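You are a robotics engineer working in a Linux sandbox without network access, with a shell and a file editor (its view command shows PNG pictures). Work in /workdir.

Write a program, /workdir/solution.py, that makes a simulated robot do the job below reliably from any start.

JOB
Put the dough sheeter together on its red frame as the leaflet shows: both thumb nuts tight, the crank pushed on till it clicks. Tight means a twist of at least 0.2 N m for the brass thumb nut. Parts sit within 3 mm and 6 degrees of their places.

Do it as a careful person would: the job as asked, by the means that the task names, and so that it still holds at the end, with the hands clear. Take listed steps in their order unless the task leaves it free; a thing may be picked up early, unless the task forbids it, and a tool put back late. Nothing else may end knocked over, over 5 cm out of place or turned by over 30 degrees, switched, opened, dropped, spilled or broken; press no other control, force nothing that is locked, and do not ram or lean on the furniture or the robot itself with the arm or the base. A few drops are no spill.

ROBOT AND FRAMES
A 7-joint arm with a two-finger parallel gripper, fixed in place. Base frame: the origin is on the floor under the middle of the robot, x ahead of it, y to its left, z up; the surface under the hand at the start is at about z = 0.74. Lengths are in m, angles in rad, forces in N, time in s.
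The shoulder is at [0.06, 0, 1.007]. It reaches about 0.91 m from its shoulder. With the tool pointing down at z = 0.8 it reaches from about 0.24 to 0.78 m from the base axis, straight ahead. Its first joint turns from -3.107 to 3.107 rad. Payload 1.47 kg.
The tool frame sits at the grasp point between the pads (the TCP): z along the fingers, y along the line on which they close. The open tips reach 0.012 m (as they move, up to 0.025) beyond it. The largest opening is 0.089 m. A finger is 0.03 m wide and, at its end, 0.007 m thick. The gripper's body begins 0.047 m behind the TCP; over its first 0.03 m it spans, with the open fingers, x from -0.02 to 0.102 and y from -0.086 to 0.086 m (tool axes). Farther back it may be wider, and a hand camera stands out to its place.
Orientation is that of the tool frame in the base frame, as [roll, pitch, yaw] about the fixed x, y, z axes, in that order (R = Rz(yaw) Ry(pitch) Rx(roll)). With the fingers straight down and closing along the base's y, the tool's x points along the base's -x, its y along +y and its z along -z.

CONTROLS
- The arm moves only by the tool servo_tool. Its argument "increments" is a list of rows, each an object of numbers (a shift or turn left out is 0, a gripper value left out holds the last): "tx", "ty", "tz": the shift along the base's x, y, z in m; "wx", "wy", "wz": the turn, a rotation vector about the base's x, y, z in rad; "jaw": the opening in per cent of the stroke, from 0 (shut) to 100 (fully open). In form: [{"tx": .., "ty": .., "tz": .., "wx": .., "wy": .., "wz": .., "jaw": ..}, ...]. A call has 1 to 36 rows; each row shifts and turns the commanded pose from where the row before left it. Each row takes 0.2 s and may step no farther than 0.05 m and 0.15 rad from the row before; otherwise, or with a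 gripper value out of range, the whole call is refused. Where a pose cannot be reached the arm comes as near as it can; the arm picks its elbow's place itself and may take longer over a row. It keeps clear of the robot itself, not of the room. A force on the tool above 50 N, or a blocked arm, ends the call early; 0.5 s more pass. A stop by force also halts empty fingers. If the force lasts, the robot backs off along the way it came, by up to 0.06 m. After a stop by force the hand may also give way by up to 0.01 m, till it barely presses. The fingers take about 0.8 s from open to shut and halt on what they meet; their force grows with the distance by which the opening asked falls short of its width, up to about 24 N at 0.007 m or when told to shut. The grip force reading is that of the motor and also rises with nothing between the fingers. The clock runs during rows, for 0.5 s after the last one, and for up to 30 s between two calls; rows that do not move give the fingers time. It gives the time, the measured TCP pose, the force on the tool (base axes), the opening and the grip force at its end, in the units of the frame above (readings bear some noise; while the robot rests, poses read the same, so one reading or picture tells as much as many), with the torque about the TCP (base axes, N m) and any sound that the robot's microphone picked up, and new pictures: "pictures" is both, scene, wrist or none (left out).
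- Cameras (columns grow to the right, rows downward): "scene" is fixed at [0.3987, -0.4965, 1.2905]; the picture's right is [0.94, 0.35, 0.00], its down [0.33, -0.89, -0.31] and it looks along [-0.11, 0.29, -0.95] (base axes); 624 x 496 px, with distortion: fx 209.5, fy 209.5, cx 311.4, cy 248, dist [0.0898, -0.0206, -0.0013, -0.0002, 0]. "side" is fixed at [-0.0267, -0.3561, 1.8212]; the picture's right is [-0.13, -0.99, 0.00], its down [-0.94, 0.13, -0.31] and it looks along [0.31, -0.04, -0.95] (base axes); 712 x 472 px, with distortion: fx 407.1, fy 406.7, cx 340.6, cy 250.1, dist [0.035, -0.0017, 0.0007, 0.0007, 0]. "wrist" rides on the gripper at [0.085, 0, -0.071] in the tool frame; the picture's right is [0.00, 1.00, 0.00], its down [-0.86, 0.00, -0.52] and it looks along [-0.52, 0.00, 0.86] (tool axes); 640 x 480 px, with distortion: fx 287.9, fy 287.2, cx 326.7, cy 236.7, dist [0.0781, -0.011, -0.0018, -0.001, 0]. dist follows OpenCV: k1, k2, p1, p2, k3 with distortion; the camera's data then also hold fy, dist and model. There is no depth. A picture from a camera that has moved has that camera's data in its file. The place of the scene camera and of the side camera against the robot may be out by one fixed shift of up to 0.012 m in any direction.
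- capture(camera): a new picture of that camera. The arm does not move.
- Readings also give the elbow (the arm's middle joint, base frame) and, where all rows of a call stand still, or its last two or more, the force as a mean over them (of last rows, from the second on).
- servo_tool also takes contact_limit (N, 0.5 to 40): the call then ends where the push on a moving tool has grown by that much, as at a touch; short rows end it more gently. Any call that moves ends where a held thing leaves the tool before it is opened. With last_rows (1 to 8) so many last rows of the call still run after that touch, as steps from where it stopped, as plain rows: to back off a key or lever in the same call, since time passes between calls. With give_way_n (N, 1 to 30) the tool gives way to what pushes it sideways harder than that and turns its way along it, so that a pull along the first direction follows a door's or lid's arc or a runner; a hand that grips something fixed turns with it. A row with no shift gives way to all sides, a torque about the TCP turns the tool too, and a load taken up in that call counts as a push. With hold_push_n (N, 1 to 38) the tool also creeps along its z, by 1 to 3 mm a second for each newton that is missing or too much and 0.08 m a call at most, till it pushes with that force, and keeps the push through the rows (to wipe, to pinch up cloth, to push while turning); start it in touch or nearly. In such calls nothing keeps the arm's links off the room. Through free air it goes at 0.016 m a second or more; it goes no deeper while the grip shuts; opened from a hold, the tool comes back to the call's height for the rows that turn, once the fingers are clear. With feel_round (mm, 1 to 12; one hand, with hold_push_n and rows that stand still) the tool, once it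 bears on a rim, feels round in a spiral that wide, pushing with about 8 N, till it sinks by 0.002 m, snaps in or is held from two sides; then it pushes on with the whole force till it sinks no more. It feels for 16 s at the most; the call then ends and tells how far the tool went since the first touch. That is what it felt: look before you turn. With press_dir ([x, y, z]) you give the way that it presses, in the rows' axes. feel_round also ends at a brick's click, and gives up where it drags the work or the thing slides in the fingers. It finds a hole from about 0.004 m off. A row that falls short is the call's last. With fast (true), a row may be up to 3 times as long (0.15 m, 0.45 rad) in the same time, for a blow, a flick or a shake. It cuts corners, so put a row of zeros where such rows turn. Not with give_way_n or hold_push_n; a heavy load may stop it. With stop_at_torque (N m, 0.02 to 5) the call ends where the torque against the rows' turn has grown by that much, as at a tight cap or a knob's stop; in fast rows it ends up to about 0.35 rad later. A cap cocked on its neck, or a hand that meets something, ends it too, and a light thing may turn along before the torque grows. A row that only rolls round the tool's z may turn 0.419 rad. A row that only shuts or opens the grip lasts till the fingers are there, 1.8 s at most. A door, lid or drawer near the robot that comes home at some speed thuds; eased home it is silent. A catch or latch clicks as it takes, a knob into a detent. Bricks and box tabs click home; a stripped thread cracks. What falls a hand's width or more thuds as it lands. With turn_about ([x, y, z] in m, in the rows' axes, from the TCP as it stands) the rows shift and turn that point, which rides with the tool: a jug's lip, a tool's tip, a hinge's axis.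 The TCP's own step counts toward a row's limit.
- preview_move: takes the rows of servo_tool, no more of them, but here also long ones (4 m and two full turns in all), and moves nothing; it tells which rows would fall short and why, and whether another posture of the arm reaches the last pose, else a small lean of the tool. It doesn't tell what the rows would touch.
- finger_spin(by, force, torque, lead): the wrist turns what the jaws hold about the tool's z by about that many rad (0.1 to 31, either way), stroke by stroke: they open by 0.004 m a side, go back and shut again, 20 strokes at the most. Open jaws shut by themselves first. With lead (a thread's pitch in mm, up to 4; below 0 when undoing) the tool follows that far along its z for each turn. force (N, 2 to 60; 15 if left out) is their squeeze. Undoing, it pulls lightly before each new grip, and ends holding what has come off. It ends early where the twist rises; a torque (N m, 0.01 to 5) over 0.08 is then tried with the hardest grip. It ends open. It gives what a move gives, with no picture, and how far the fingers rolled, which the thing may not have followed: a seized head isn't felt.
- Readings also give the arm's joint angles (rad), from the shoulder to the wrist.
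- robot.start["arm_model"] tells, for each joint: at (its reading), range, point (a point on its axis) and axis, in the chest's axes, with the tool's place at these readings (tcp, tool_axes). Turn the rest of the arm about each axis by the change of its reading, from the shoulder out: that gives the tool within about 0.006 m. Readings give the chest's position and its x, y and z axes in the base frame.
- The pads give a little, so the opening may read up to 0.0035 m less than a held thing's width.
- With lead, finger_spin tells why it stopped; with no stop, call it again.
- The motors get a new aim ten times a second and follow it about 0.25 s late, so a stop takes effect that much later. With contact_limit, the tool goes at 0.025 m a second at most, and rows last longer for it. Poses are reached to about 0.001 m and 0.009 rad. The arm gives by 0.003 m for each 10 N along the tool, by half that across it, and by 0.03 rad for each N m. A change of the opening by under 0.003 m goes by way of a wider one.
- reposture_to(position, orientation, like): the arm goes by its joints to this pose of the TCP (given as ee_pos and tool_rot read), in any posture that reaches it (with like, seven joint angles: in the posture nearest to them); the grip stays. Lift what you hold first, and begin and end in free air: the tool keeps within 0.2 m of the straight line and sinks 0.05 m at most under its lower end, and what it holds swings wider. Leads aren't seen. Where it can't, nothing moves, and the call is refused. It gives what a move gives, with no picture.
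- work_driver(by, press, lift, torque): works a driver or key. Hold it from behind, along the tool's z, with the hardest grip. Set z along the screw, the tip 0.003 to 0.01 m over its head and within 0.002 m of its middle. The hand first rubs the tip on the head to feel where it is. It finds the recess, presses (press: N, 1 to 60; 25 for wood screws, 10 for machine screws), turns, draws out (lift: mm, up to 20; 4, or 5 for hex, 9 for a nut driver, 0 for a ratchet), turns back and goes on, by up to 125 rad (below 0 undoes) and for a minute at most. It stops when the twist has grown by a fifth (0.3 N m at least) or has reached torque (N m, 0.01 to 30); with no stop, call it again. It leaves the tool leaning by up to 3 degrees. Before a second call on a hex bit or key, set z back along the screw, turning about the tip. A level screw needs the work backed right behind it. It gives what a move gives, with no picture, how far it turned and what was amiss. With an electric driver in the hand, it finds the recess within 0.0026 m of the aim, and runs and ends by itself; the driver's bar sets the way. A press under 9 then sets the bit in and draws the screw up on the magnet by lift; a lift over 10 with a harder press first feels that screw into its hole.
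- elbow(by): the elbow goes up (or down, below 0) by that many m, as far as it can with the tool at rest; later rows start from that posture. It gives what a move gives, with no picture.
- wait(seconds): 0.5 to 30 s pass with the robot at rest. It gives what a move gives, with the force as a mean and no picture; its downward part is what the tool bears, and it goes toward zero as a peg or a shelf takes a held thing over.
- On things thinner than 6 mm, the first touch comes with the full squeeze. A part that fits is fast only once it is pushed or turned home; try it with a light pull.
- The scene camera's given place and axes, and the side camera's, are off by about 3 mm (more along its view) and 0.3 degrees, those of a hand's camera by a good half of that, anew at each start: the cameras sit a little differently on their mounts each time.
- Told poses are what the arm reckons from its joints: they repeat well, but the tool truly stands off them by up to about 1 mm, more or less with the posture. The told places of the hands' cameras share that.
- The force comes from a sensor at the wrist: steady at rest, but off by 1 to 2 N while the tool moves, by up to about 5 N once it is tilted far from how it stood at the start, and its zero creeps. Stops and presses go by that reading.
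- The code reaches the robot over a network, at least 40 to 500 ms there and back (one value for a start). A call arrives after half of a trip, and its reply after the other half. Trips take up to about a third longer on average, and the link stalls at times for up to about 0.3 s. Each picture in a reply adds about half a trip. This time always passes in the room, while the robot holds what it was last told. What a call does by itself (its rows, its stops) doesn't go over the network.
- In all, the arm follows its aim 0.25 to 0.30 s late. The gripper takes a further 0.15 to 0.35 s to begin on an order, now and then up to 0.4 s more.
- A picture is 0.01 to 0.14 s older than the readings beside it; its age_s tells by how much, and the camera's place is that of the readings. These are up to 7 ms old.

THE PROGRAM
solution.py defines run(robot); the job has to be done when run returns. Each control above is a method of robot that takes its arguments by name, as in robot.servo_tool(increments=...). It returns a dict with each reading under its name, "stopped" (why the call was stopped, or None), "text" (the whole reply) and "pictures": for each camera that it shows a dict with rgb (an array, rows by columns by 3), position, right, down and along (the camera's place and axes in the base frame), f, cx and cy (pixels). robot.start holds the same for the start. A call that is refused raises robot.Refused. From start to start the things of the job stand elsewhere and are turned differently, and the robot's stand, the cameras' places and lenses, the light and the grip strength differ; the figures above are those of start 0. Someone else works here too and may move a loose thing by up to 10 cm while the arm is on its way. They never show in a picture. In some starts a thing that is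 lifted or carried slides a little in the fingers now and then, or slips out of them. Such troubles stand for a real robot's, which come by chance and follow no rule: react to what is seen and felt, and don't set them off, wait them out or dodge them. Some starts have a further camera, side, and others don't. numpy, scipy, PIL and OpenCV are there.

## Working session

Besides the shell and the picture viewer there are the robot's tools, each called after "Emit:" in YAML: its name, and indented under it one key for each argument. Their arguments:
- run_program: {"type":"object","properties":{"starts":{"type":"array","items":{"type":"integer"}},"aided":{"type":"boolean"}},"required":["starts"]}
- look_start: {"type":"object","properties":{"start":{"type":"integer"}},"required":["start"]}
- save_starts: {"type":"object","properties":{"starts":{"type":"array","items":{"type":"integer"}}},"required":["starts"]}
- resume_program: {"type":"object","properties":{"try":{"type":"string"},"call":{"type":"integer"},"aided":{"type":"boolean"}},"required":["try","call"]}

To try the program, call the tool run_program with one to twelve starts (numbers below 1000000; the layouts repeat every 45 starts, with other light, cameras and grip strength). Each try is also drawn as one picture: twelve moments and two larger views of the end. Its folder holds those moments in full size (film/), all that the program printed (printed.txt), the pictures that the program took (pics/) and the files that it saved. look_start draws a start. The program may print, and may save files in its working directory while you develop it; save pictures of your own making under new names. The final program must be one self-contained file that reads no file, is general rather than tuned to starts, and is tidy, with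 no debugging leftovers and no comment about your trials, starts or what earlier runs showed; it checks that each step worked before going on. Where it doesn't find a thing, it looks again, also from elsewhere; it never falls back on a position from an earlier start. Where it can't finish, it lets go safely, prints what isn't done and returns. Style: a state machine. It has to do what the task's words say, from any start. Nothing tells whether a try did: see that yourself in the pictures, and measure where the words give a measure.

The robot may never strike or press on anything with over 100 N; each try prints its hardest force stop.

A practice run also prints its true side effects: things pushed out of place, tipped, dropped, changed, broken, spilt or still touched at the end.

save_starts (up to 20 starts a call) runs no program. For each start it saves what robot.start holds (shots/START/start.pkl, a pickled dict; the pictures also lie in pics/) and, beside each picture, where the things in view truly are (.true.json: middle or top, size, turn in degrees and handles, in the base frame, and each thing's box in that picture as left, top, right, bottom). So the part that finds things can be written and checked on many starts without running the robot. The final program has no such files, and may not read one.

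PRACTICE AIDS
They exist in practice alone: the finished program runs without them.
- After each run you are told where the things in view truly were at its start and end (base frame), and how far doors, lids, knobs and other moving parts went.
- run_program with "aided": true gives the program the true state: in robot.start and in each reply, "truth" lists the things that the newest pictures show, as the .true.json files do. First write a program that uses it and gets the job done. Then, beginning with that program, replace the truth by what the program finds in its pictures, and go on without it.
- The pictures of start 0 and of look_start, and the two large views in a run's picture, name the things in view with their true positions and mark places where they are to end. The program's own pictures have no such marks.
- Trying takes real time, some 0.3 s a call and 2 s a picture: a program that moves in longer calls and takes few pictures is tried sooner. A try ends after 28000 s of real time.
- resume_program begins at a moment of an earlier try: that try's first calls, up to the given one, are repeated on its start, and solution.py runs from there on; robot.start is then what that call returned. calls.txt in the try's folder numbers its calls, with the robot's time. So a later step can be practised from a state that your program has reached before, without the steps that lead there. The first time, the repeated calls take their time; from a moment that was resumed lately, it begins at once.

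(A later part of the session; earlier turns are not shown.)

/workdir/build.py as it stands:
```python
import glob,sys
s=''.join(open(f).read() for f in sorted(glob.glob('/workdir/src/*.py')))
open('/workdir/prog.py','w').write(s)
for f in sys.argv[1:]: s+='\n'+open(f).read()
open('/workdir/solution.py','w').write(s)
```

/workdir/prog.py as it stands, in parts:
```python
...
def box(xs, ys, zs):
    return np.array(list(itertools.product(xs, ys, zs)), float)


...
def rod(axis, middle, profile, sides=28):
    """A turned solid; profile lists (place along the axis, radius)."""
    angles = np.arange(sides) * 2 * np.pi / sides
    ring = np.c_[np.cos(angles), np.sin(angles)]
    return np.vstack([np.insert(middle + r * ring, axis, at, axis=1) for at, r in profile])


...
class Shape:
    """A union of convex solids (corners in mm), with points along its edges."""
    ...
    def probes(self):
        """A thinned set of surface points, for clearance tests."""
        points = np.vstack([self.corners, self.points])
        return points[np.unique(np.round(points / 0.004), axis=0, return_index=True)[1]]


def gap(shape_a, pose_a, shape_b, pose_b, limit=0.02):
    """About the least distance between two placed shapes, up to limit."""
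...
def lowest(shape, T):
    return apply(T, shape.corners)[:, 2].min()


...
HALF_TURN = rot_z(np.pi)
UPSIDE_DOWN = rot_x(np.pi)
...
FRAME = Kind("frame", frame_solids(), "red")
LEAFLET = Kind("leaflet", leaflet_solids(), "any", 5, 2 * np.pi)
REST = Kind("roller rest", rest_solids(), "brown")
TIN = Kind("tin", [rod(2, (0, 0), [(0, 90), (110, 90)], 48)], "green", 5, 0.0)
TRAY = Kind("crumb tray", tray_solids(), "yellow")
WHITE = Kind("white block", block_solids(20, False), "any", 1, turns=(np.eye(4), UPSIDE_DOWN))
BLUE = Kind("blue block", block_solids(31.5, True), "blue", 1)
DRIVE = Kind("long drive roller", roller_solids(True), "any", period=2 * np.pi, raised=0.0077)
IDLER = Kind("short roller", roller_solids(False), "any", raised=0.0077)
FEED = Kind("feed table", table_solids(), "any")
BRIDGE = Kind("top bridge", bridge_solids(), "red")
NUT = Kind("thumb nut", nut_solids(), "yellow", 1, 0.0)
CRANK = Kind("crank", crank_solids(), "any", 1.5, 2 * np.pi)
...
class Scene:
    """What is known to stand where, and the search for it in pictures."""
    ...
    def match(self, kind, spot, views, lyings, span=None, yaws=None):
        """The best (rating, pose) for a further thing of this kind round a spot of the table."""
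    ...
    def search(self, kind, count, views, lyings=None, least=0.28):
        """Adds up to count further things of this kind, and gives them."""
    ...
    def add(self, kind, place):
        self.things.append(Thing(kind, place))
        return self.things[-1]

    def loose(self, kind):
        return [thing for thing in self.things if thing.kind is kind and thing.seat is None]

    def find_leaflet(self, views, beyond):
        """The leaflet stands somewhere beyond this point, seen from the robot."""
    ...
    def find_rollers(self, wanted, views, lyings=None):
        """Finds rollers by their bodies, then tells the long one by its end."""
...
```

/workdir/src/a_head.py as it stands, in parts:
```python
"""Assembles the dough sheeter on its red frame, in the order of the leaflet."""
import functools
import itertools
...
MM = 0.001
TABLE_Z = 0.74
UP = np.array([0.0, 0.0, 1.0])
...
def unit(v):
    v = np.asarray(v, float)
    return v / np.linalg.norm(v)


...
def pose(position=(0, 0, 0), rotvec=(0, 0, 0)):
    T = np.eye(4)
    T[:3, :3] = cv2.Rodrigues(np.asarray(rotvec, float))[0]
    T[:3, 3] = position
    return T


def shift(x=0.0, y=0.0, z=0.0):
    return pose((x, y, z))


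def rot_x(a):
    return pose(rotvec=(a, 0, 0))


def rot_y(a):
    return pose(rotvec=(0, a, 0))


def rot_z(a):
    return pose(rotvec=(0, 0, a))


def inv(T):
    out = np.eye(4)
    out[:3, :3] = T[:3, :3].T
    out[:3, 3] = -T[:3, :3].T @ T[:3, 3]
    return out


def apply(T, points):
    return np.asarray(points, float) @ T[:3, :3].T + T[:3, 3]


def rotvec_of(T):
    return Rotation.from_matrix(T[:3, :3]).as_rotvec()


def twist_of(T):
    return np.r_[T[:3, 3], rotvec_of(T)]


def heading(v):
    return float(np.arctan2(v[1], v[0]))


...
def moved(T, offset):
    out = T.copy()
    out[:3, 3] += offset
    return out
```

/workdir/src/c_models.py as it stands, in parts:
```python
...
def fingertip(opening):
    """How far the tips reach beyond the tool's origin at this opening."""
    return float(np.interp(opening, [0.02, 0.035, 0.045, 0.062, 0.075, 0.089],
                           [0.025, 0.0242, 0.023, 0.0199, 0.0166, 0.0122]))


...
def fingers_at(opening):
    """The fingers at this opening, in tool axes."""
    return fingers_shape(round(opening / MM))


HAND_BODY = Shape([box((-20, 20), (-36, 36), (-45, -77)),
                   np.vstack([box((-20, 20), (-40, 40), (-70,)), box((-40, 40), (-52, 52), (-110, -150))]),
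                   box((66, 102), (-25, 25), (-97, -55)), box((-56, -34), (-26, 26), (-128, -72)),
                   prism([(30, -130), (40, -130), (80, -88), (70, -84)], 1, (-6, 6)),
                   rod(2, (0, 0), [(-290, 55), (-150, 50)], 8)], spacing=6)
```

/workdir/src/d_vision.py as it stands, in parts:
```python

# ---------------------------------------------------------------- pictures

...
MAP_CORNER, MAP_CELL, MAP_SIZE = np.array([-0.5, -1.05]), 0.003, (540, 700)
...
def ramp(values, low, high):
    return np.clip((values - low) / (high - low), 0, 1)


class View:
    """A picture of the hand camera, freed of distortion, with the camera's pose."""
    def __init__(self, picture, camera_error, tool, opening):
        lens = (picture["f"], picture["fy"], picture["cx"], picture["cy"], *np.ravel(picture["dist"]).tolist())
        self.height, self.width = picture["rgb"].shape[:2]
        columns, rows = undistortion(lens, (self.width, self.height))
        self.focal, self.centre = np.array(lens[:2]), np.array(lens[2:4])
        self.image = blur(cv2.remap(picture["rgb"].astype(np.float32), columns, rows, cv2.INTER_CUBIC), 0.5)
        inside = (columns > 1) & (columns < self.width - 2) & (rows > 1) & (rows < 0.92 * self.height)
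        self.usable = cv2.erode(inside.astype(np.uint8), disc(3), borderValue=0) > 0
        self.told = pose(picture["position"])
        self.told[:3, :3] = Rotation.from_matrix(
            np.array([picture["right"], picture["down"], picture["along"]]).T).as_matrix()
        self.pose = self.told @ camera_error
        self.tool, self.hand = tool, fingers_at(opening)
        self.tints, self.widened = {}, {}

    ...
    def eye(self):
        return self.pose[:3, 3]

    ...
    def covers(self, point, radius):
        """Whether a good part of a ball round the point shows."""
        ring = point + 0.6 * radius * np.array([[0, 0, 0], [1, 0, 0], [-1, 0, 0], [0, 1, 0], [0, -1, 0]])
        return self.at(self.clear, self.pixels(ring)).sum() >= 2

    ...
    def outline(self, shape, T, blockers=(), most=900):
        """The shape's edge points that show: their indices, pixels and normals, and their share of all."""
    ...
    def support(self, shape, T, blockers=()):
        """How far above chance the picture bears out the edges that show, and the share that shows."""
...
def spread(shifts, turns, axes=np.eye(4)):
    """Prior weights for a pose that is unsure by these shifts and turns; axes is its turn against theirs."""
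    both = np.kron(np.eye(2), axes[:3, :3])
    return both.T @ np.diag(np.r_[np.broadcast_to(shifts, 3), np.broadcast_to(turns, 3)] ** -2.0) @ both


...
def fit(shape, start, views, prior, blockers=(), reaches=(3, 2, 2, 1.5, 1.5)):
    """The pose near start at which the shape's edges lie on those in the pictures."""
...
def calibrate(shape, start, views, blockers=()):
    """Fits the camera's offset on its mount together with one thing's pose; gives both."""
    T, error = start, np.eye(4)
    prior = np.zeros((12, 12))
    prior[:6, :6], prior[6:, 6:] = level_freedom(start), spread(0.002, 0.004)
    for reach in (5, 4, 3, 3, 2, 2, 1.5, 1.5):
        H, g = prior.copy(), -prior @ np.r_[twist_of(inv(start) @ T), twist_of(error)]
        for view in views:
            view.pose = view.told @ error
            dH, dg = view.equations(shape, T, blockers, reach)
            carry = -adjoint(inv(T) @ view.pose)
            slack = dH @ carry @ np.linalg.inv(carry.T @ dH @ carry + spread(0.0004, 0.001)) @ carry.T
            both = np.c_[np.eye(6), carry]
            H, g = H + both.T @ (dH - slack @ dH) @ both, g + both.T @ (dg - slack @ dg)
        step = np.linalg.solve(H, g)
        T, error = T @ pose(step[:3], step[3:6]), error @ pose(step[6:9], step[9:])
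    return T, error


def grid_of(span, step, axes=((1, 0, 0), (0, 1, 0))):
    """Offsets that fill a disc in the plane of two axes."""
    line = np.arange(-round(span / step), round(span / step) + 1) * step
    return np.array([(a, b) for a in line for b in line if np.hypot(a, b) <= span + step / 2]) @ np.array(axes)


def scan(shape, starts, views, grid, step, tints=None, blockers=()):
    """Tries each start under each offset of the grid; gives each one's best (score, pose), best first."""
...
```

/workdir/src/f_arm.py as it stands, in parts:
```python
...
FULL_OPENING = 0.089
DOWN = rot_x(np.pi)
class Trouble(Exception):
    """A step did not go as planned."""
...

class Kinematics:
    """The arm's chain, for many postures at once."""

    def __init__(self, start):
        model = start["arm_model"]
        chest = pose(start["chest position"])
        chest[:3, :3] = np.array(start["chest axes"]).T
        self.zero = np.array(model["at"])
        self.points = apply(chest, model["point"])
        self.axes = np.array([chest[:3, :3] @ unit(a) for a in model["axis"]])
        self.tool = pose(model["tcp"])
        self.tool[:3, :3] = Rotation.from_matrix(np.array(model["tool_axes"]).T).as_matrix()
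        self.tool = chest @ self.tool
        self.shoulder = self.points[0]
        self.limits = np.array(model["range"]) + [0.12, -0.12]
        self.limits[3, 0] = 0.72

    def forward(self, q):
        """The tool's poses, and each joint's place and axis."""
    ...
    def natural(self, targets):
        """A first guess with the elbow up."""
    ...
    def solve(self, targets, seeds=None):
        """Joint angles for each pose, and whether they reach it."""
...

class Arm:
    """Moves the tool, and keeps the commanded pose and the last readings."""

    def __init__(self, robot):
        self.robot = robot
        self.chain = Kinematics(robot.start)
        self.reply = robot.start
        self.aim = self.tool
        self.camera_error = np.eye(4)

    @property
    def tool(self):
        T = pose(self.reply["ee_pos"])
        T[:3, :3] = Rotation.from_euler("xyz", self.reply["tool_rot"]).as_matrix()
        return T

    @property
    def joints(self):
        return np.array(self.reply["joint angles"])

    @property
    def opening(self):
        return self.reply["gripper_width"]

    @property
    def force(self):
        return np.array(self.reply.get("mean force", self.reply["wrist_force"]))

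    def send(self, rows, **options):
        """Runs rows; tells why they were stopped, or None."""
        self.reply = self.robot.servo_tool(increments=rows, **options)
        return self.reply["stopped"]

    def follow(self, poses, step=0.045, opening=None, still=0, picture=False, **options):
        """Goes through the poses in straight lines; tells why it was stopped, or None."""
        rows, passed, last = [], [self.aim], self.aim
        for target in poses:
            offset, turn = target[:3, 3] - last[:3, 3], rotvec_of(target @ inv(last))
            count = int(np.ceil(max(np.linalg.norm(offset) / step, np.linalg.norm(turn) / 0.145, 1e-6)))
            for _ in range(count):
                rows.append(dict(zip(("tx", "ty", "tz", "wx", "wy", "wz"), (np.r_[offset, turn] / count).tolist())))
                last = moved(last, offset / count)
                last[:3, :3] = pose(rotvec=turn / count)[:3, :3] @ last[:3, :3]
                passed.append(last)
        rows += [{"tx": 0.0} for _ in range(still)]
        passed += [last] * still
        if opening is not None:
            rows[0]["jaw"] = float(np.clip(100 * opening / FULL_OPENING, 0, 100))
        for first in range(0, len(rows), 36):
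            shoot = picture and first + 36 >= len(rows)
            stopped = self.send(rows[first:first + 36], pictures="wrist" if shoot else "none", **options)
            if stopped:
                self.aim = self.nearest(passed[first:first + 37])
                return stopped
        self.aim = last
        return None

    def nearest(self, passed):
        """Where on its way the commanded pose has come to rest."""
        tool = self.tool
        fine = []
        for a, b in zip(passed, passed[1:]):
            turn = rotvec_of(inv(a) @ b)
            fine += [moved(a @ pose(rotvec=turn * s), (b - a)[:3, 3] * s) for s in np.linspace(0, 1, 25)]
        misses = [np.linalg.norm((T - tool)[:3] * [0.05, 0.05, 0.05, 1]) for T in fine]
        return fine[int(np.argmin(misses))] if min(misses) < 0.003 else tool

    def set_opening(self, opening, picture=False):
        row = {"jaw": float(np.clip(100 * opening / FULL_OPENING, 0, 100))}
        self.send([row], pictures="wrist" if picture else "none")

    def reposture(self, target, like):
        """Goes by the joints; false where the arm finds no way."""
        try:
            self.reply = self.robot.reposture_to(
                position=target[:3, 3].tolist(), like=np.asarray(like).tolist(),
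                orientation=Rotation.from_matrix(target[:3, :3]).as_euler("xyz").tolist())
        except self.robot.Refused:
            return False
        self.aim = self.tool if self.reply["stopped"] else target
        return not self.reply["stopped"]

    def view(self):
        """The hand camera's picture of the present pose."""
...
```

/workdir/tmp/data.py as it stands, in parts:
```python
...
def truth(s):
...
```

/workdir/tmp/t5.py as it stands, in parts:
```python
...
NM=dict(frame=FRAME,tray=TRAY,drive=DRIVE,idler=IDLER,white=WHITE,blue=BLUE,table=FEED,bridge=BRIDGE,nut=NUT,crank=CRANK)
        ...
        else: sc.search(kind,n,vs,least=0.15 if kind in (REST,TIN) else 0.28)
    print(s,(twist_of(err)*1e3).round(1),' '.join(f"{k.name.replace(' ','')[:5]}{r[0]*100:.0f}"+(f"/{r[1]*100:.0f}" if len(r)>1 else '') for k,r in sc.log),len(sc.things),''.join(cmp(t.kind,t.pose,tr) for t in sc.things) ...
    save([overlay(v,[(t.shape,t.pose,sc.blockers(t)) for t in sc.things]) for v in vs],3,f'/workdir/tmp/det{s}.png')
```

```bash
cd /workdir; sed -i 's/spread(0.002, 0.004)/spread((0.002, 0.002, 0.004), 0.004)/' src/d_vision.py
python3 - <<'E'
s=open('src/f_arm.py').read()
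i=s.index('class Arm:')
s=s[:i]+'''class Arm:
    """Moves the tool, and keeps the last readings."""

    def __init__(self, robot):
        self.robot = robot
        self.chain = Kinematics(robot.start)
        self.reply = robot.start
        self.camera_error = np.eye(4)

    @property
    def tool(self):
        T = pose(self.reply["ee_pos"])
        T[:3, :3] = Rotation.from_euler("xyz", self.reply["tool_rot"]).as_matrix()
        return T

    @property
    def joints(self):
        return np.array(self.reply["joint angles"])

    @property
    def opening(self):
        return self.reply["gripper_width"]

    @property
    def force(self):
        return np.array(self.reply.get("mean force", self.reply["wrist_force"]))

    def send(self, rows, **options):
        """Runs rows; tells why they were stopped, or None."""
        self.reply = self.robot.servo_tool(increments=rows, **options)
        return self.reply["stopped"]

    def follow(self, poses, step=0.045, opening=None, still=0, picture=False, **options):
        """Goes through the poses in straight lines, with rows of up to step; tells why it was stopped, or None."""
        rows, last = [], self.tool
        for target, length in zip(poses, np.broadcast_to(step, len(poses))):
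            offset, turn = target[:3, 3] - last[:3, 3], rotvec_of(target @ inv(last))
            count = int(np.ceil(max(np.linalg.norm(offset) / length, np.linalg.norm(turn) / 0.145, 1e-6)))
            row = dict(zip(("tx", "ty", "tz", "wx", "wy", "wz"), (np.r_[offset, turn] / count).tolist()))
            rows += [dict(row) for _ in range(count)]
            last = target
        rows += [{"tx": 0.0} for _ in range(still)]
        if opening is not None:
            rows[0]["jaw"] = jaw(opening)
        for first in range(0, len(rows), 36):
            shoot = picture and first + 36 >= len(rows)
            stopped = self.send(rows[first:first + 36], pictures="wrist" if shoot else "none", **options)
            if stopped:
                return stopped
        return None

    def set_opening(self, opening):
        self.send([{"jaw": jaw(opening)}])

    def raise_elbow(self):
        try:
            self.reply = self.robot.elbow(by=0.2)
        except self.robot.Refused:
            pass

    def reposture(self, target):
        """Goes by the joints into the elbow-up posture; false where the arm finds no way."""
        try:
            self.reply = self.robot.reposture_to(
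                position=target[:3, 3].tolist(), like=self.chain.solve([target])[0][0].tolist(),
                orientation=Rotation.from_matrix(target[:3, :3]).as_euler("xyz").tolist())
        except self.robot.Refused:
            return False
        return not self.reply["stopped"]

    def view(self):
        """The hand camera's picture from the present pose."""
        if "wrist" not in self.reply["pictures"]:
            self.follow([], still=1, picture=True)
        return View(self.reply["pictures"]["wrist"], self.camera_error, self.tool, self.opening)
'''
s=s.replace('''class Kinematics:''','''def jaw(opening):
    return float(np.clip(100 * opening / FULL_OPENING, 0, 100))


class Kinematics:''')
open('src/f_arm.py','w').write(s)
E
cat > src/g_plan.py <<'E'


# ---------------------------------------------------------------- grasps and ways

Grasp = collections.namedtuple("Grasp", "pose width cost")
Reach = collections.namedtuple("Reach", "cost tool part opening")
Plan = collections.namedtuple("Plan", "cost grasp pick place")

RELEASE_GAP = 0.004
MOST_TILT = np.radians(66)


def pinches(centre, turn, width, bites, slides=(0,), cost=0.0):
    """Grasps that close along the turned y at centre, from all round that line; lengths in mm.

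    The tips reach past the centre by a bite. Earlier bites and short slides are preferred.
    """
    line = shift(*np.multiply(centre, MM)) @ turn
    return [Grasp(line @ shift(slide * MM) @ rot_y(tilt) @ DOWN @ side @ shift(z=bite * MM - fingertip(width * MM)),
                  width * MM, cost + 0.3 * rank + (slide / 25) ** 2)
            for rank, bite in enumerate(bites) for slide in slides for side in (np.eye(4), HALF_TURN)
            for tilt in np.radians(np.arange(-180, 180, 10))]


STRAIGHT, ACROSS = np.eye(4), rot_z(np.pi / 2)
GRASPS = {
    TRAY: pinches((0, 0, 9), STRAIGHT, 34, (5.5,), (0, -15, 15, -28, 28)),
    WHITE: pinches((0, 0, 10), ACROSS, 21.1, (6, 3, 0, -2), (0, -6, 6)),
    BLUE: pinches((0, 0, 15.75), ACROSS, 21.1, (3, -1, -4), (0, -6, 6)),
    DRIVE: pinches((0, 0, 0), STRAIGHT, 30, (9,), (0, -12, 12)),
    IDLER: pinches((0, 0, 0), STRAIGHT, 30, (9,), (0, -12, 12)),
    FEED: pinches((63.35, 0, 74), ACROSS, 2.1, (6,)) + pinches((0, 0, 58), STRAIGHT, 53, (7,)),
    BRIDGE: pinches((0, 0, 19), STRAIGHT, 15.8, (8,), (0, -10, 10)),
    NUT: pinches((0, 0, 11), STRAIGHT, 25.7, (7,)),
    CRANK: pinches((18, 0, 21), STRAIGHT, 18.6, (7,)),
}
ROLLS = [rot_x(a) for a in np.radians([0, -12, 12, -25, 25])]
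LOOK_ALIKES = {
    TRAY: [STRAIGHT, HALF_TURN], WHITE: [STRAIGHT, HALF_TURN], BLUE: [STRAIGHT, HALF_TURN],
    FEED: [STRAIGHT, HALF_TURN], BRIDGE: [STRAIGHT, HALF_TURN], CRANK: [STRAIGHT], DRIVE: ROLLS,
    IDLER: ROLLS + [HALF_TURN @ roll for roll in ROLLS], NUT: [rot_z(a) for a in np.arange(12) * np.pi / 12],
}


def tilt_of(tool):
    return np.arccos(np.clip(-tool[..., 2, 2], -1, 1))


class Planner:
    """Chooses grasps and ways that the arm reaches and that keep the hand clear."""

    def __init__(self, chain, scene):
        self.chain, self.scene = chain, scene
        self.column = Shape([rod(2, (0, 0), [(0, 85), (400, 85)], 12), box((-200, 100), (-130, 130), (-40, 10))], 10)
        self.column_pose = shift(*chain.shoulder[:2], TABLE_Z)

    def obstacles(self, but=None):
        return [(t.shape, t.pose) for t in self.scene.things if t is not but] + [(self.column, self.column_pose)]

    def posture_costs(self, tools):
        """How awkward each tool pose is for the arm; endless where it is out of reach."""
        tools = np.array(tools)
        raised = tools.copy()
        raised[:, 2, 3] += 0.03
        q, reached = self.chain.solve(np.concatenate([tools, raised]))
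        q, reached = q[:len(tools)], reached[:len(tools)] & reached[len(tools):]
        wrist = tools[:, :3, 3] - 0.25 * tools[:, :3, 2] - self.chain.shoulder
        near = np.linalg.norm(wrist[:, :2], axis=1)
        cost = (3 * tilt_of(tools) ** 2 + 0.6 * (q[:, 6] / 2) ** 4 + ramp(-q[:, 3], -0.95, -0.72)
                + 2 * ramp(-near, -0.24, -0.16) + 0.5 * (q[:, 4] / 1.5) ** 2)
        return np.where(reached & (np.abs(q[:, 6]) < 2.7) & (near > 0.16), cost, np.inf)

    def crowding(self, tools, opening, obstacles, least):
        """A cost for how near the hand comes to things at these poses; endless where it would touch."""
        cost = 0.0
        for shape, needed, wanted, floor in ((fingers_at(opening), least, 0.005, 0.0025),
                                             (HAND_BODY, 0.004, 0.016, 0.012)):
            room = wanted
            for tool in tools:
                if lowest(shape, tool) < TABLE_Z + floor:
                    return np.inf
                for other, place in obstacles:
                    room = min(room, gap(shape, tool, other, place, wanted))
                    if room < needed:
                        return np.inf
            cost += 1.5 * ((wanted - room) / (wanted - needed)) ** 2
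        return cost

    def pick_cost(self, tool, grasp, obstacles):
        """The cost of coming down round the part, and the opening for that."""
        way = [moved(tool, height * UP) for height in (0, 0.015, 0.04, 0.08)]
        return min((self.crowding(way, grasp.width + spare, obstacles, 0.0015) + cost, grasp.width + spare)
                   for spare, cost in ((0.016, 0), (0.008, 0.7)))

    def place_cost(self, tool, grasp, obstacles, out):
        way = [moved(tool, length * out) for length in (0, 0.015, 0.04)]
        return self.crowding(way, grasp.width + RELEASE_GAP, obstacles, 0.0005), grasp.width + RELEASE_GAP

    def reaches(self, grasps, poses):
        """For each grasp, the (cost, tool, part) that the arm reaches on these poses of the part, cheapest first."""
        options = [(n, T @ grasp.pose, T) for n, grasp in enumerate(grasps) for T in poses]
        options = [option for option in options if tilt_of(option[1]) < MOST_TILT]
        table = [[] for _ in grasps]
        for (n, tool, T), cost in zip(options, self.posture_costs([o[1] for o in options]) if options else []):
            if np.isfinite(cost):
                table[n].append((cost, tool, T))
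        return [sorted(row, key=lambda item: item[0]) for row in table]

    def cheapest(self, row, judge, budget):
        best = Reach(budget, None, None, None)
        for cost, tool, T in row:
            if cost < best.cost:
                extra, opening = judge(tool, T)
                if cost + extra < best.cost:
                    best = Reach(cost + extra, tool, T, opening)
        return best

    def transfer(self, thing, start, goals, grasps=None, out=UP, budget=np.inf, spurned=()):
        """The best plan to take the thing from the pose start to one of the goals, or None."""
        grasps = grasps or GRASPS[thing.kind]
        others = self.obstacles(thing)
        picks = self.reaches(grasps, [start @ turn for turn in LOOK_ALIKES[thing.kind]])
        usable = [n for n, row in enumerate(picks) if row]
        places = dict(zip(usable, self.reaches([grasps[n] for n in usable], goals)))
        floors = {n: grasps[n].cost + picks[n][0][0] + places[n][0][0] for n in usable if places[n]}
        best = None
        for n in sorted(floors, key=floors.get):
            grasp = grasps[n]
            if floors[n] >= budget:
                break
            cost = grasp.cost + sum(1.5 for other in spurned if other is grasp)
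            place = self.cheapest(places[n], lambda tool, T: self.place_cost(tool, grasp, others, out),
                                  budget - cost - picks[n][0][0])
            if place.tool is None:
                continue
            pick = self.cheapest(picks[n], lambda tool, T: self.pick_cost(tool, grasp, others + [(thing.shape, T)]),
                                 budget - cost - place.cost)
            if pick.tool is not None:
                budget = cost + pick.cost + place.cost
                best = Plan(budget, grasp, pick, place)
        return best

    def free_spots(self, thing):
        """Spots of the table in easy reach, those with the most room round them first."""
        inland = cv2.distanceTransform(self.scene.top, cv2.DIST_L2, 5) * MAP_CELL
        rows, columns = np.nonzero(inland[::6, ::6] > 0.04 + thing.shape.radius)
        spots = np.c_[MAP_CORNER + np.c_[columns, rows] * 6 * MAP_CELL, np.full(len(rows), TABLE_Z + 0.01)]
        away = np.linalg.norm((spots - self.chain.shoulder)[:, :2], axis=1)
        room = np.min([np.linalg.norm((spots[:, None] - apply(t.pose, t.shape.probes[::3]))[..., :2], axis=2).min(axis=1)
                       for t in self.scene.things if t is not thing], axis=0) - thing.shape.radius
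        merit = np.minimum(room, 0.1) - 0.3 * np.abs(away - 0.47) - 0.05 * np.linalg.norm(spots - thing.middle, axis=1)
        chosen = []
        for n in np.argsort(-merit):
            if room[n] > 0.015 and all(np.linalg.norm(spots[n] - other) > 0.09 for other in chosen):
                chosen.append(spots[n])
        return chosen[:4]

    def staging(self, thing, goals, grasps, out):
        """A plan to set the thing down where it can be taken to a goal from, or None."""
        kind = thing.kind
        for spot in self.free_spots(thing):
            stages = []
            for lying, yaw in itertools.product(kind.usual, np.arange(0, max(kind.period, 0.1), np.pi / 4)):
                stage = shift(*spot[:2]) @ rot_z(yaw) @ lying
                onward = self.transfer(thing, stage, goals, grasps, out)
                if onward:
                    stages.append((onward.cost, stage))
            for _, stage in sorted(stages, key=lambda item: item[0]):
                plan = self.transfer(thing, thing.pose, [stage @ turn for turn in LOOK_ALIKES[kind]])
                if plan:
                    return plan
        return None

    def clear(self, tools, shapes, obstacles, room):
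        """Whether the shapes (each with its pose in tool axes) keep this room at all the tool poses."""
        return all(lowest(shape, tool @ held) > TABLE_Z + room
                   and all(gap(shape, tool @ held, other, place, room) >= room for other, place in obstacles)
                   for tool in tools for shape, held in shapes)

    def route(self, start, joints, target, shapes, obstacles):
        """Poses from start up, across and to a point above the target, clear of all things; or None."""
        for rise, pull in ((0, 0), (0.03, 0), (0.06, 0), (0.1, 0), (0.14, 0), (0.06, 0.15), (0.12, 0.15),
                           (0.18, 0), (0.18, 0.15), (0.24, 0.2)):
            top = max(start[2, 3], target[2, 3])
            level = min(start[2, 3], target[2, 3]) + rise
            ends = [moved(T, max(0, level - T[2, 3]) * UP) if rise < 0.1 else
                    moved(T, (max(level, top) - T[2, 3]) * UP) for T in (start, target)]
            inner = [moved(T, pull * unit((self.chain.shoulder - T[:3, 3]) * [1, 1, 0])) for T in ends
                     if pull and np.linalg.norm((self.chain.shoulder - T[:3, 3])[:2]) > 0.33 + pull]
            corners = np.array([ends[0]] + inner + [ends[1]])
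            seeds = self.chain.natural(corners)
            seeds[0] = joints
            if len(inner) == 2:
                seeds[1] = joints
            postures = self.chain.solve(corners, seeds)[0]
            path = [postures[:1]]
            for a, b in zip(postures, postures[1:]):
                tools = self.chain.forward(np.linspace(a, b, 30))[0]
                length = np.linalg.norm(np.diff(tools[:, :3, 3], axis=0), axis=1).sum()
                turn = sum(np.linalg.norm(rotvec_of(inv(p) @ q)) for p, q in zip(tools, tools[1:]))
                path.append(np.linspace(a, b, 2 + int(max(length / 0.037, turn / 0.13)))[1:])
            tools = list(self.chain.forward(np.vstack(path))[0])
            if self.clear(tools[len(tools) // 2:] + tools[:len(tools) // 2], shapes, obstacles, 0.018):
                return tools
        return None
E
sed -i 's/^import functools/import collections\nimport functools/' src/a_head.py
cat > src/h_job.py <<'E'


# ---------------------------------------------------------------- the job

class Step:
    """A step of the leaflet: a kind of part, its seats in frame axes, and how far above a seat it meets a rim."""

    def __init__(self, kind, seats, entry):
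        self.kind, self.seats, self.entry = kind, list(seats), entry


def on_both_sides(seat):
    return [seat, HALF_TURN @ seat]


def leaflet_steps():
    return [Step(TRAY, [shift(z=0.0118)], 0.0066),
            Step(WHITE, on_both_sides(shift(0.08, 0, 0.0438)), 0.0722),
            Step(DRIVE, [shift(z=0.0633)], 0.009),
            Step(BLUE, on_both_sides(shift(0.08, 0, 0.0638)), 0.0522),
            Step(IDLER, [shift(z=0.0948)], 0.009),
            Step(WHITE, on_both_sides(shift(0.08, 0, 0.1153) @ UPSIDE_DOWN), 0.0207),
            Step(FEED, on_both_sides(shift(0, 0.0501, 0.0118)), 0.0066),
            Step(BRIDGE, [shift(z=0.116)], 0.0236),
            Step(NUT, on_both_sides(shift(0.08, -0.023, 0.1238)), 0.0158),
            Step(CRANK, [shift(0.0996, 0, 0.0633) @ rot_y(np.pi / 2)], 0.0158)]


class Job:
    """The state machine: each state is a method that gives the next state."""

    def __init__(self, robot):
        self.arm = Arm(robot)
        self.steps = leaflet_steps()
        self.scene = self.planner = self.frame = None
        self.part = self.plan = self.seat = self.held = None
        self.spurned = []

    def run(self):
        state = self.survey
        while state:
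            state = state()

    @property
    def step(self):
        return self.steps[0]

    # ------------------------------------------------------------ moving and looking

    def lookout(self, bearing, distance, height, tilt, spin=0.0):
        """A tool pose so far from the shoulder, leaning out so that the camera looks down."""
        turned = shift(*self.arm.chain.shoulder[:2]) @ rot_z(bearing)
        return turned @ shift(distance, 0, height) @ rot_y(-tilt) @ rot_z(spin) @ DOWN

    def travel(self, target, opening=None, picture=False):
        """Goes clear of all things to a point straight above the target, or to the target itself."""
        arm = self.arm
        shapes = [(fingers_at(max(arm.opening, opening or 0)), np.eye(4)), (HAND_BODY, np.eye(4))]
        if self.held is not None:
            shapes.append((self.part.shape, self.held))
        obstacles = self.planner.obstacles(None if self.held is None else self.part)
        path = self.planner.route(arm.tool, arm.joints, target, shapes, obstacles)
        if path is None:
            raise Trouble("no clear way for the hand")
        stopped = arm.follow(path, opening=opening, still=1, picture=picture)
        if stopped:
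            raise Trouble(stopped)

    def look_from(self, target, opening=None):
        self.travel(target, opening, picture=True)
        return self.arm.view()

    # ------------------------------------------------------------ states

    def survey(self):
        arm, views = self.arm, []
        bearings = np.radians([70, 42, 14, -14, -42, -70])
        if heading(arm.tool[:3, 3]) < 0:
            bearings = -bearings
        arm.follow([moved(arm.tool, max(0, 1.1 - arm.tool[2, 3]) * UP)], opening=FULL_OPENING)
        arm.reposture(self.lookout(bearings[0], 0.53, 1.1, 0.45))
        for bearing in bearings:
            arm.follow([self.lookout(bearing, 0.53, 1.1, 0.45)], still=1, picture=True)
            views.append(arm.view())
        scene = self.scene = Scene(views)
        self.planner = Planner(arm.chain, scene)
        self.frame = scene.search(FRAME, 1, views, least=0.2)[0]
        offset = self.frame.middle - arm.chain.shoulder
        for spin in (-1.9, 0.0, 1.9):
            views.append(self.look_from(self.lookout(heading(offset), np.linalg.norm(offset[:2]), 0.95, 0.0, spin)))
        self.frame.pose, arm.camera_error = calibrate(FRAME.shape, self.frame.pose, views)
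        scene.find_leaflet(views, self.frame.middle)
        for kind, count in ((BRIDGE, 1), (TRAY, 1), (BLUE, 2), (NUT, 2)):
            scene.search(kind, count, views)
        scene.search(TIN, 1, views, least=0.15)
        scene.find_rollers([DRIVE, IDLER], views)
        scene.search(REST, 1, views, least=0.15)
        for kind, count in ((FEED, 2), (CRANK, 1), (WHITE, 4)):
            scene.search(kind, count, views)
        return self.choose

    def goals(self, seats):
        return [self.frame.pose @ seat @ turn for seat in seats for turn in LOOK_ALIKES[self.step.kind]]

    def make_plan(self, part, budget=np.inf):
        return self.planner.transfer(part, part.pose, self.goals(self.step.seats), budget=budget, spurned=self.spurned)

    def choose(self):
        """Picks the next part and its grasp."""
        if not self.step.seats:
            self.steps.pop(0)
            if not self.steps:
                return None
        self.plan = None
        for part in self.scene.loose(self.step.kind):
            plan = self.make_plan(part, self.plan.cost if self.plan else np.inf)
            if plan:
                self.part, self.plan = part, plan
        if not self.plan:
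            raise Trouble("no plan")
        return self.approach

    def approach(self):
        """Looks at the part from just above its grasp."""
        part, pick = self.part, self.plan.pick
        top = apply(part.pose, part.shape.corners)[:, 2].max()
        hover = moved(pick.tool, (top + 0.035 - lowest(fingers_at(pick.opening), pick.tool)) * UP)
        self.travel(hover, pick.opening)
        self.arm.follow([hover], still=1, picture=True)
        view = self.arm.view()
        self.scene.things.remove(part)
        rating, place = self.scene.match(part.kind, part.middle, [view], part.kind.usual, 0.008)
        self.scene.things.append(part)
        self.note("look", rating, twist_of(inv(part.pose) @ place) * 1000)
        if rating < 0.25:
            raise Trouble("part not there")
        part.pose = place
        self.plan = self.make_plan(part)
        change = twist_of(inv(pick.tool) @ self.plan.pick.tool)
        if np.linalg.norm(change[:3]) > 0.02 or np.linalg.norm(change[3:]) > 0.3:
            return self.approach
        return self.grasp

    def grasp(self):
        arm, pick = self.arm, self.plan.pick
        above = moved(pick.tool, (arm.tool[2, 3] - pick.tool[2, 3] - 0.02) * UP)
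        arm.follow([above], opening=pick.opening)
        if arm.follow([pick.tool], step=0.005, contact_limit=8):
            raise Trouble("the fingers met something")
        arm.set_opening(0)
        if not -0.005 < arm.opening - self.plan.grasp.width < 0.002:
            raise Trouble("the fingers did not close on the part")
        self.held = inv(arm.tool) @ pick.part
        self.held[1, 3] = inv(self.plan.grasp.pose)[1, 3]
        self.held[:3, :3] = inv(self.plan.grasp.pose)[:3, :3]
        arm.follow([moved(arm.tool, 0.04 * UP)], step=0.015)
        return self.carry

    def carry(self):
        goal = self.plan.place.part
        self.seat = min(self.step.seats, key=lambda seat: np.linalg.norm((self.frame.pose @ seat - goal)[:3, 3]))
        self.goal = inv(self.frame.pose) @ goal
        self.travel(self.target(self.step.entry + 0.01), picture=True)
        return self.align

    def target(self, height):
        """The tool's pose with the held part so far out of its seat."""
        return moved(self.frame.pose @ self.goal @ inv(self.held), height * UP)

    def see_held(self, view):
        """Measures how the part sits in the fingers."""
        shape, tool = self.part.shape, view.tool
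        blockers = self.scene.blockers(self.part, apply(tool @ self.held, shape.middle))
        pads = shift(z=0.018)
        starts = [tool @ pads @ rot_y(turn) @ inv(pads) @ self.held for turn in np.radians(np.arange(-12, 13, 3))]
        results = []
        for _, T in scan(shape, starts, [view], grid_of(0.008, 0.001, tool[:3, [0, 2]].T), 0.001, None, blockers)[:2] + [
                (0, tool @ self.held)]:
            T = fit(shape, T, [view], spread((0.003, 0.001, 0.003), (0.02, 0.1, 0.02), inv(tool) @ T), blockers,
                    (4, 3, 2, 2, 1.5, 1.5))
            results.append((view.support(shape, T, blockers)[0], T))
        rating, T = max(results, key=lambda item: item[0])
        self.note("held", rating, twist_of(inv(tool) @ T @ inv(self.held)) * 1000)
        self.held = inv(tool) @ T
        self.part.pose = T
        return rating

    def see_frame(self, view):
        """Measures the frame's pose afresh; the fitted parts go with it."""
        frame = self.frame
        T = fit(frame.shape, frame.pose, [view], spread((0.004, 0.004, 0.001), (0.003, 0.003, 0.03)),
                self.scene.blockers(frame), (6, 4, 3, 2, 2, 1.5, 1.5))
        self.note("frame", view.support(frame.shape, T, self.scene.blockers(frame)), twist_of(inv(frame.pose) @ T) * 1000)
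        frame.pose = T
        for thing in self.scene.things:
            if thing.seat is not None:
                thing.pose = T @ thing.seat

    def align(self):
        arm = self.arm
        for _ in range(3):
            view = arm.view()
            self.see_held(view)
            self.see_frame(view)
            target = self.target(self.step.entry + 0.005)
            miss = twist_of(inv(arm.tool) @ target)
            self.note("miss", miss * 1000)
            near = np.linalg.norm(miss[:3]) < 0.02
            if arm.follow([target], step=0.005, still=1, picture=not near, contact_limit=8):
                raise Trouble("touched")
            if near:
                break
        return self.insert

    def height(self):
        return (self.arm.tool @ self.held - self.frame.pose @ self.goal)[2, 3]

    def insert(self):
        arm, entry = self.arm, self.step.entry
        heights = [entry + 0.002, entry - 0.003, 0.003, -0.003]
        self.note("before", twist_of(inv(self.frame.pose @ self.goal) @ arm.tool @ self.held) * 1000)
        stopped = arm.follow([self.target(h) for h in heights], step=[0.005, 0.001, 0.005, 0.001], contact_limit=6)
        self.note("after", stopped, twist_of(inv(self.frame.pose @ self.goal) @ arm.tool @ self.held) * 1000)
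        if self.height() > 0.0015:
            arm.send([{"tx": 0.0}] * 4, hold_push_n=8, feel_round=3, press_dir=[0, 0, -1])
            self.note("felt", arm.reply["text"][:300], twist_of(inv(self.frame.pose @ self.goal) @ arm.tool @ self.held) * 1000)
        self.see_held(arm.view())
        if self.height() > 0.002:
            raise Trouble("not seated")
        return self.release

    def release(self):
        arm = self.arm
        arm.set_opening(self.plan.place.opening)
        self.held = None
        self.part.seat = self.goal
        self.part.pose = self.frame.pose @ self.goal
        arm.follow([moved(arm.tool, 0.01 * UP), moved(arm.tool, max(0.05, TABLE_Z + 0.185 - arm.tool[2, 3]) * UP)],
                   step=[0.005, 0.02], still=1, picture=True)
        return self.check

    def check(self):
        view = self.arm.view()
        self.see_frame(view)
        part = self.part
        T = fit(part.shape, part.pose, [view], spread(0.002, 0.03), self.scene.blockers(part))
        self.note("check", view.support(part.shape, T, self.scene.blockers(part)), twist_of(inv(part.pose) @ T) * 1000)
        self.step.seats = [seat for seat in self.step.seats if seat is not self.seat]
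        return self.choose


def run(robot):
    Job(robot).run()
E
cat > dv/log.py <<'E'
import pickle,time,traceback
np.set_printoptions(precision=2,suppress=True,linewidth=200)
LOG=open('log.txt','w')
def say(*a):
    print(*[round(x,2) if isinstance(x,float) else (np.array(x) if isinstance(x,tuple) and x and isinstance(x[0],float) else x) for x in a],file=LOG,flush=True)
CALLS=[0]; SHOTS=[]
class Spy:
    def __init__(s,r): s.r=r; s.start=r.start; s.Refused=r.Refused
    def __getattr__(s,n):
        def call(**k):
            r=getattr(s.r,n)(**k); CALLS[0]+=1
            rows=k.get('increments',[]); o={a:b for a,b in k.items() if a not in('increments','pictures','position','orientation','like')}
            if 'ee_pos' in r:
                extra=[l for l in r['text'].split('\n') if l.split(':')[0] not in ('t','ee_pos','tool_rot','wrist_force','mean force','ft_torque','gripper_width','finger_force','joint angles','elbow','chest position','chest axes',"joints allow a turn about the tool's z of")]
                say(f"   #{CALLS[0]} t{r['t']} {n[:5]}{len(rows)}",o or '',np.array(r['ee_pos'])*1000,'F',np.array(r['wrist_force']),'M',np.array(r['ft_torque']),f"w{r['gripper_width']*1000:.1f}",'q357',np.array(r['joint angles'])[2::2],'PIC' if r['pictures'] else '',' | '.join(extra)[:400])
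            return r
        return call
Job.note=lambda self,*a: say('  ',*a)
_view=Arm.view
def view(self):
    v=_view(self); v.call=CALLS[0]; SHOTS.append(v); return v
Arm.view=view
def draw(job,v,name):
    im=np.clip(v.image,0,255).astype(np.uint8)
    for t in job.scene.things:
        if t.kind in (LEAFLET,TIN) or v.covers(t.middle,t.shape.radius) or t is job.part:
            for p in v.outline(t.shape,t.pose,job.scene.blockers(t),500)[1]: im[int(p[1]+.5),int(p[0]+.5)]=(0,255,255) if t is job.part else (0,255,0)
    cv2.putText(im,name,(5,20),0,0.6,(255,255,0),2); cv2.imwrite(f'v_{name}.jpg',im[...,::-1],[1,92])
STOP=globals().get('STOP')
def run(robot):
    job=Job(Spy(robot)); state=job.survey; t0=time.process_time()
    try:
        while state:
            name=state.__name__
            say(f'== {name} {job.step.kind.name if job.steps else ""} cpu{time.process_time()-t0:.0f}')
            state=job.advance(state) if hasattr(job,'advance') else state()
            if name=='survey':
                say('cam',twist_of(job.arm.camera_error)*1000,' '.join(f"{k.name.replace(' ','')[:5]}{r[0]*100:.0f}" for k,r in job.scene.log))
            if name in('choose','approach') and job.plan:
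                p=job.plan; say(f'   plan {p.cost:.1f} grasp {p.grasp.cost:.1f} pick {p.pick.cost:.1f} tilt {np.degrees(tilt_of(p.pick.tool)):.0f} open {p.pick.opening*1000:.0f} place {p.place.cost:.1f} tilt {np.degrees(tilt_of(p.place.tool)):.0f}')
            if SHOTS and job.scene:
                for v in (SHOTS if name=='survey' else SHOTS[-1:]): draw(job,v,f'{v.call:03d}_{name}')
                SHOTS.clear()
            if STOP and STOP(job,state): break
    except Exception:
        say(traceback.format_exc()); print(traceback.format_exc()[-300:])
        if SHOTS and job.scene: draw(job,SHOTS[-1],f'{SHOTS[-1].call:03d}_error')
    print('left:',[(s.kind.name,len(s.seats)) for s in job.steps][:2])
E
echo "STOP=lambda job,state: job.step.kind is NUT" > dv/stop.py
python3 build.py dv/stop.py dv/log.py; cat > tmp/t7.py <<'E'
from data import *
import time
from t5 import NM
for s in map(int,sys.argv[1:]):
    st,vs=survey(s); sc=Scene(vs); tr=truth(s)
    for k,T in tr: sc.add(NM[k],T)
    fr=sc.things[0]; sc.find_leaflet(vs,fr.middle)
    pl=Planner(Kinematics(st),sc); line=f'{s}:'
    for step in leaflet_steps():
        while step.seats:
            t0=time.time(); goals=[fr.pose@seat@turn for seat in step.seats for turn in LOOK_ALIKES[step.kind]]
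            out=UP if step.kind is not CRANK else fr.pose[:3,0]
            ps=[(pl.transfer(t,t.pose,goals,out=out),t) for t in sc.loose(step.kind)]; ok=[p for p in ps if p[0]]
            if ok:
                p,t=min(ok,key=lambda a:a[0].cost); G=inv(fr.pose)@p.place.part; seat=min(step.seats,key=lambda q:np.linalg.norm((q-G)[:3,3]))
                line+=f' | {step.kind.name[-6:]} {p.grasp.cost:.1f} {p.pick.cost:.1f}/{np.degrees(tilt_of(p.pick.tool)):.0f} {p.place.cost:.1f}/{np.degrees(tilt_of(p.place.tool)):.0f} {time.time()-t0:.0f}s'
            else:
                seat=step.seats[0]; t=[t for t in sc.loose(step.kind) if step.kind is not WHITE or t.pose[2,2]*seat[2,2]>0][0]; line+=f' | {step.kind.name[-6:]} NONE {time.time()-t0:.0f}s'
            t.seat=seat; t.pose=fr.pose@seat; step.seats=[q for q in step.seats if q is not seat]
    print(line,flush=True)
E
cd tmp; export OMP_NUM_THREADS=1; (python3 t7.py 1 3 6 > o1.txt 2>&1 &  python3 t7.py 8 9 10 > o2.txt 2>&1; wait); cat o1.txt o2.txt
```

```text
1: | b tray 1.3 0.9/0 0.9/0 0s |  block 0.7 0.0/0 1.0/0 2s |  block 0.4 0.0/0 1.3/0 1s | roller 0.0 0.1/0 0.9/12 0s |  block 0.6 0.0/0 0.0/0 1s |  block 0.7 0.1/10 0.2/10 0s | roller 0.0 0.1/0 0.2/0 1s |  block 0.6 0.0/0 1.1/0 2s |  block 0.6 0.2/0 1.1/0 0s |  table 0.0 0.7/0 1.1/0 0s |  table 0.0 0.7/0 1.1/0 0s | bridge 0.2 0.5/0 0.2/0 0s | mb nut 0.0 0.0/0 0.0/0 1s | mb nut 0.0 0.4/10 0.4/10 0s | crank 0.0 0.8/30 4.9/60 0s
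3: | b tray 1.3 0.0/0 0.7/0 0s |  block 0.7 0.5/0 1.1/0 4s |  block 1.0 0.8/30 3.7/30 1s | roller 0.0 0.6/0 0.6/12 0s |  block 0.6 0.0/0 0.1/0 2s |  block 0.6 0.0/0 0.1/0 0s | roller 0.0 0.1/0 0.0/0 0s |  block 0.6 0.0/0 1.1/0 2s |  block 0.6 0.0/0 1.2/0 1s |  table 0.0 0.7/0 1.1/0 0s |  table 0.0 0.7/0 1.2/0 0s | bridge 0.0 0.2/0 0.0/0 0s | mb nut 0.0 0.0/0 0.0/0 1s | mb nut 0.0 0.0/0 0.0/0 0s | crank NONE 0s
6: | b tray 1.3 0.0/0 0.7/0 0s |  block 0.7 0.0/0 1.2/0 3s |  block 0.4 0.1/0 1.5/0 1s | roller 0.0 0.0/0 0.6/12 0s |  block 0.6 0.0/0 0.2/0 1s |  block 0.6 0.0/0 0.2/0 0s | roller 0.0 0.0/0 0.0/0 0s |  block 0.6 0.0/0 1.2/0 2s |  block 0.6 0.0/0 1.3/0 0s |  table 0.0 0.7/0 1.2/0 0s |  table 0.0 0.7/0 1.3/0 0s | bridge 0.0 0.2/0 0.0/0 0s | mb nut 0.0 0.0/0 0.0/0 1s | mb nut NONE 0s | crank NONE 0s
8: | b tray 1.3 0.0/0 0.8/0 0s |  block 0.7 0.0/0 1.0/0 2s |  block 0.4 0.2/0 1.3/0 1s | roller 0.0 0.0/0 1.0/12 0s |  block 0.6 0.0/0 0.0/0 1s |  block 0.6 0.1/0 0.0/0 0s | roller 0.0 0.0/0 0.1/0 0s |  block 0.6 0.0/0 1.1/0 1s |  block 0.6 0.0/0 1.1/0 0s |  table 0.0 0.8/0 1.1/0 0s |  table NONE 0s | bridge 0.0 0.2/0 0.1/0 0s | mb nut 0.0 0.0/0 0.0/0 1s | mb nut 0.0 0.0/0 0.0/0 0s | crank NONE 0s
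9: | b tray 1.3 0.1/0 0.7/0 0s |  block 0.7 0.0/0 1.0/0 3s |  block 1.0 0.1/10 2.4/10 1s | roller 0.0 0.1/0 0.6/12 0s |  block 0.6 0.0/0 0.1/0 1s |  block 0.6 0.1/0 0.1/0 0s | roller 0.0 0.1/0 0.0/0 0s |  block 0.6 0.0/0 1.1/0 1s |  block 0.6 0.0/0 1.1/0 0s |  table 0.0 0.7/0 1.1/0 0s |  table 0.0 0.9/0 1.1/0 0s | bridge 0.0 0.2/0 0.0/0 0s | mb nut 0.0 0.0/0 0.0/0 0s | mb nut 0.0 0.0/0 0.0/0 0s | crank 0.0 1.5/40 2.8/50 0s
10: | b tray 1.3 0.1/0 0.9/0 0s |  block 0.7 0.0/0 1.0/0 2s |  block 0.4 0.0/0 1.3/0 1s | roller 0.0 0.0/0 0.8/12 0s |  block 0.6 0.0/0 0.0/0 1s |  block 0.6 0.0/0 0.0/0 0s | roller 0.0 0.2/12 0.2/0 0s |  block 0.6 0.0/0 1.1/0 2s |  block 0.6 0.0/0 1.1/0 1s |  table 0.0 0.7/0 1.1/0 1s |  table 0.0 0.8/0 1.1/0 0s | bridge NONE 0s | mb nut 0.0 0.0/0 0.0/0 1s | mb nut 0.0 0.2/10 0.9/10 1s | crank 0.0 0.9/30 4.5/60 0s
```

Emit:
run_program:
  starts: [1,2]

```text
start 1: the program ran to its end; ended at 130 s after 28 calls; force stops 0; side effects: none; picture: runs/008_start1/film.png
truly, at the start (base frame, m): sheeter frame middle [0.558, -0.05, 0.81], turned -90.0 degrees; crumb tray middle [0.399, -0.214, 0.749], turned 97.0 degrees; long drive roller middle [0.615, 0.248, 0.763], turned 13.0 degrees; short roller middle [0.682, 0.275, 0.763], turned 13.0 degrees; white bearing block middle [0.569, -0.245, 0.75], turned 117.0 degrees; white bearing block middle [0.489, -0.366, 0.75], turned -110.0 degrees; blue gap block middle [0.341, -0.098, 0.756], turned 105.0 degrees; feed table middle [0.382, 0.061, 0.781], turned 115.0 degrees; white bearing block middle [0.318, -0.202, 0.75], turned 36.0 degrees; white bearing block middle [0.337, -0.392, 0.75], turned -60.0 degrees; blue gap block middle [0.628, -0.48, 0.756], turned -101.0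 degrees; feed table middle [0.441, 0.341, 0.781], turned 177.0 degrees; top bridge middle [0.666, -0.376, 0.755], turned 11.0 degrees; brass thumb nut middle [0.378, -0.517, 0.748], turned 165.0 degrees; brass thumb nut middle [0.418, -0.045, 0.748], turned -50.0 degrees; crank middle [0.482, -0.235, 0.771], turned 170.0 degrees
truly, at the end (base frame, m): sheeter frame middle [0.558, -0.05, 0.81], turned -90.0 degrees; crumb tray middle [0.557, -0.049, 0.765], turned -89.0 degrees; short roller middle [0.682, 0.275, 0.763], turned 13.0 degrees; white bearing block middle [0.569, -0.245, 0.75], turned 117.0 degrees; white bearing block middle [0.489, -0.366, 0.75], turned -110.0 degrees; blue gap block middle [0.341, -0.098, 0.756], turned 105.0 degrees; feed table middle [0.382, 0.061, 0.781], turned 115.0 degrees; white bearing block middle [0.318, -0.202, 0.75], turned 36.0 degrees; white bearing block middle [0.337, -0.392, 0.75], turned -60.0 degrees; blue gap block middle [0.628, -0.48, 0.756], turned -101.0 degrees; feed table middle [0.441, 0.341, 0.781], turned 177.0 degrees; top bridge middle [0.666, -0.376, 0.755], turned 11.0 degrees; brass thumb nut middle [0.378, -0.517, 0.748], turned 165.0 degrees; brass thumb nut middle [0.418, -0.045, 0.748], turned -50.0 degrees; crank middle [0.482, -0.235, 0.771], turned 170.0 degrees
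) else state()
                                                            ~~~~~^^
  File "solution.py", line 1261, in approach
    change = twist_of(inv(pick.tool) @ self.plan.pick.tool)
                                       ^^^^^^^^^^^^^^
AttributeError: 'NoneType' object has no attribute 'pick'

left: [('white block', 2), ('long drive roller', 1)]

start 2: the program ran to its end; ended at 104 s after 24 calls; force stops 0; side effects: none; picture: runs/008_start2/film.png
truly, at the start (base frame, m): sheeter frame middle [0.487, -0.024, 0.81], turned -84.0 degrees; crumb tray middle [0.308, -0.214, 0.749], turned 150.0 degrees; long drive roller middle [0.523, 0.228, 0.763], turned -31.0 degrees; short roller middle [0.59, 0.2, 0.763], turned -31.0 degrees; white bearing block middle [0.638, -0.232, 0.75], turned -102.0 degrees; white bearing block middle [0.48, -0.289, 0.75], turned -93.0 degrees; blue gap block middle [0.31, -0.086, 0.756], turned -166.0 degrees; feed table middle [0.355, 0.203, 0.781], turned -75.0 degrees; white bearing block middle [0.482, -0.197, 0.75], turned -66.0 degrees; white bearing block middle [0.482, -0.414, 0.75], turned -101.0 degrees; blue gap block middle [0.288, -0.456, 0.756], turned -32.0 degrees; feed table middle [0.505, 0.447, 0.781], turned -37.0 degrees; top bridge middle [0.655, -0.344, 0.755], turned 170.0 degrees; brass thumb nut middle [0.697, -0.233, 0.748], turned -1.0 degrees; brass thumb nut middle [0.399, -0.182, 0.748], turned -21.0 degrees; crank middle [0.632, 0.023, 0.771], turned 67.0 degrees
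truly, at the end (base frame, m): sheeter frame middle [0.487, -0.024, 0.81], turned -84.0 degrees; crumb tray middle [0.486, -0.024, 0.761], turned 96.0 degrees; long drive roller middle [0.523, 0.228, 0.763], turned -31.0 degrees; short roller middle [0.59, 0.2, 0.763], turned -31.0 degrees; white bearing block middle [0.638, -0.232, 0.75], turned -102.0 degrees; white bearing block middle [0.48, -0.289, 0.75], turned -93.0 degrees; blue gap block middle [0.31, -0.086, 0.756], turned -166.0 degrees; feed table middle [0.355, 0.203, 0.781], turned -75.0 degrees; white bearing block middle [0.482, -0.197, 0.75], turned -66.0 degrees; white bearing block middle [0.482, -0.414, 0.75], turned -101.0 degrees; blue gap block middle [0.288, -0.456, 0.756], turned -32.0 degrees; feed table middle [0.505, 0.447, 0.781], turned -37.0 degrees; top bridge middle [0.655, -0.344, 0.755], turned 170.0 degrees; brass thumb nut middle [0.697, -0.233, 0.748], turned -1.0 degrees; brass thumb nut middle [0.399, -0.182, 0.748], turned -21.0 degrees; crank middle [0.632, 0.023, 0.771], turned 67.0 degrees
most recent call last):
  File "solution.py", line 1414, in run
    state=job.advance(state) if hasattr(job,'advance') else state()
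                                                            ~~~~~^^
  File "solution.py", line 1242, in choose
    raise Trouble("no plan")
<run_path>.Trouble: no plan

left: [('white block', 2), ('long drive roller', 1)]
```

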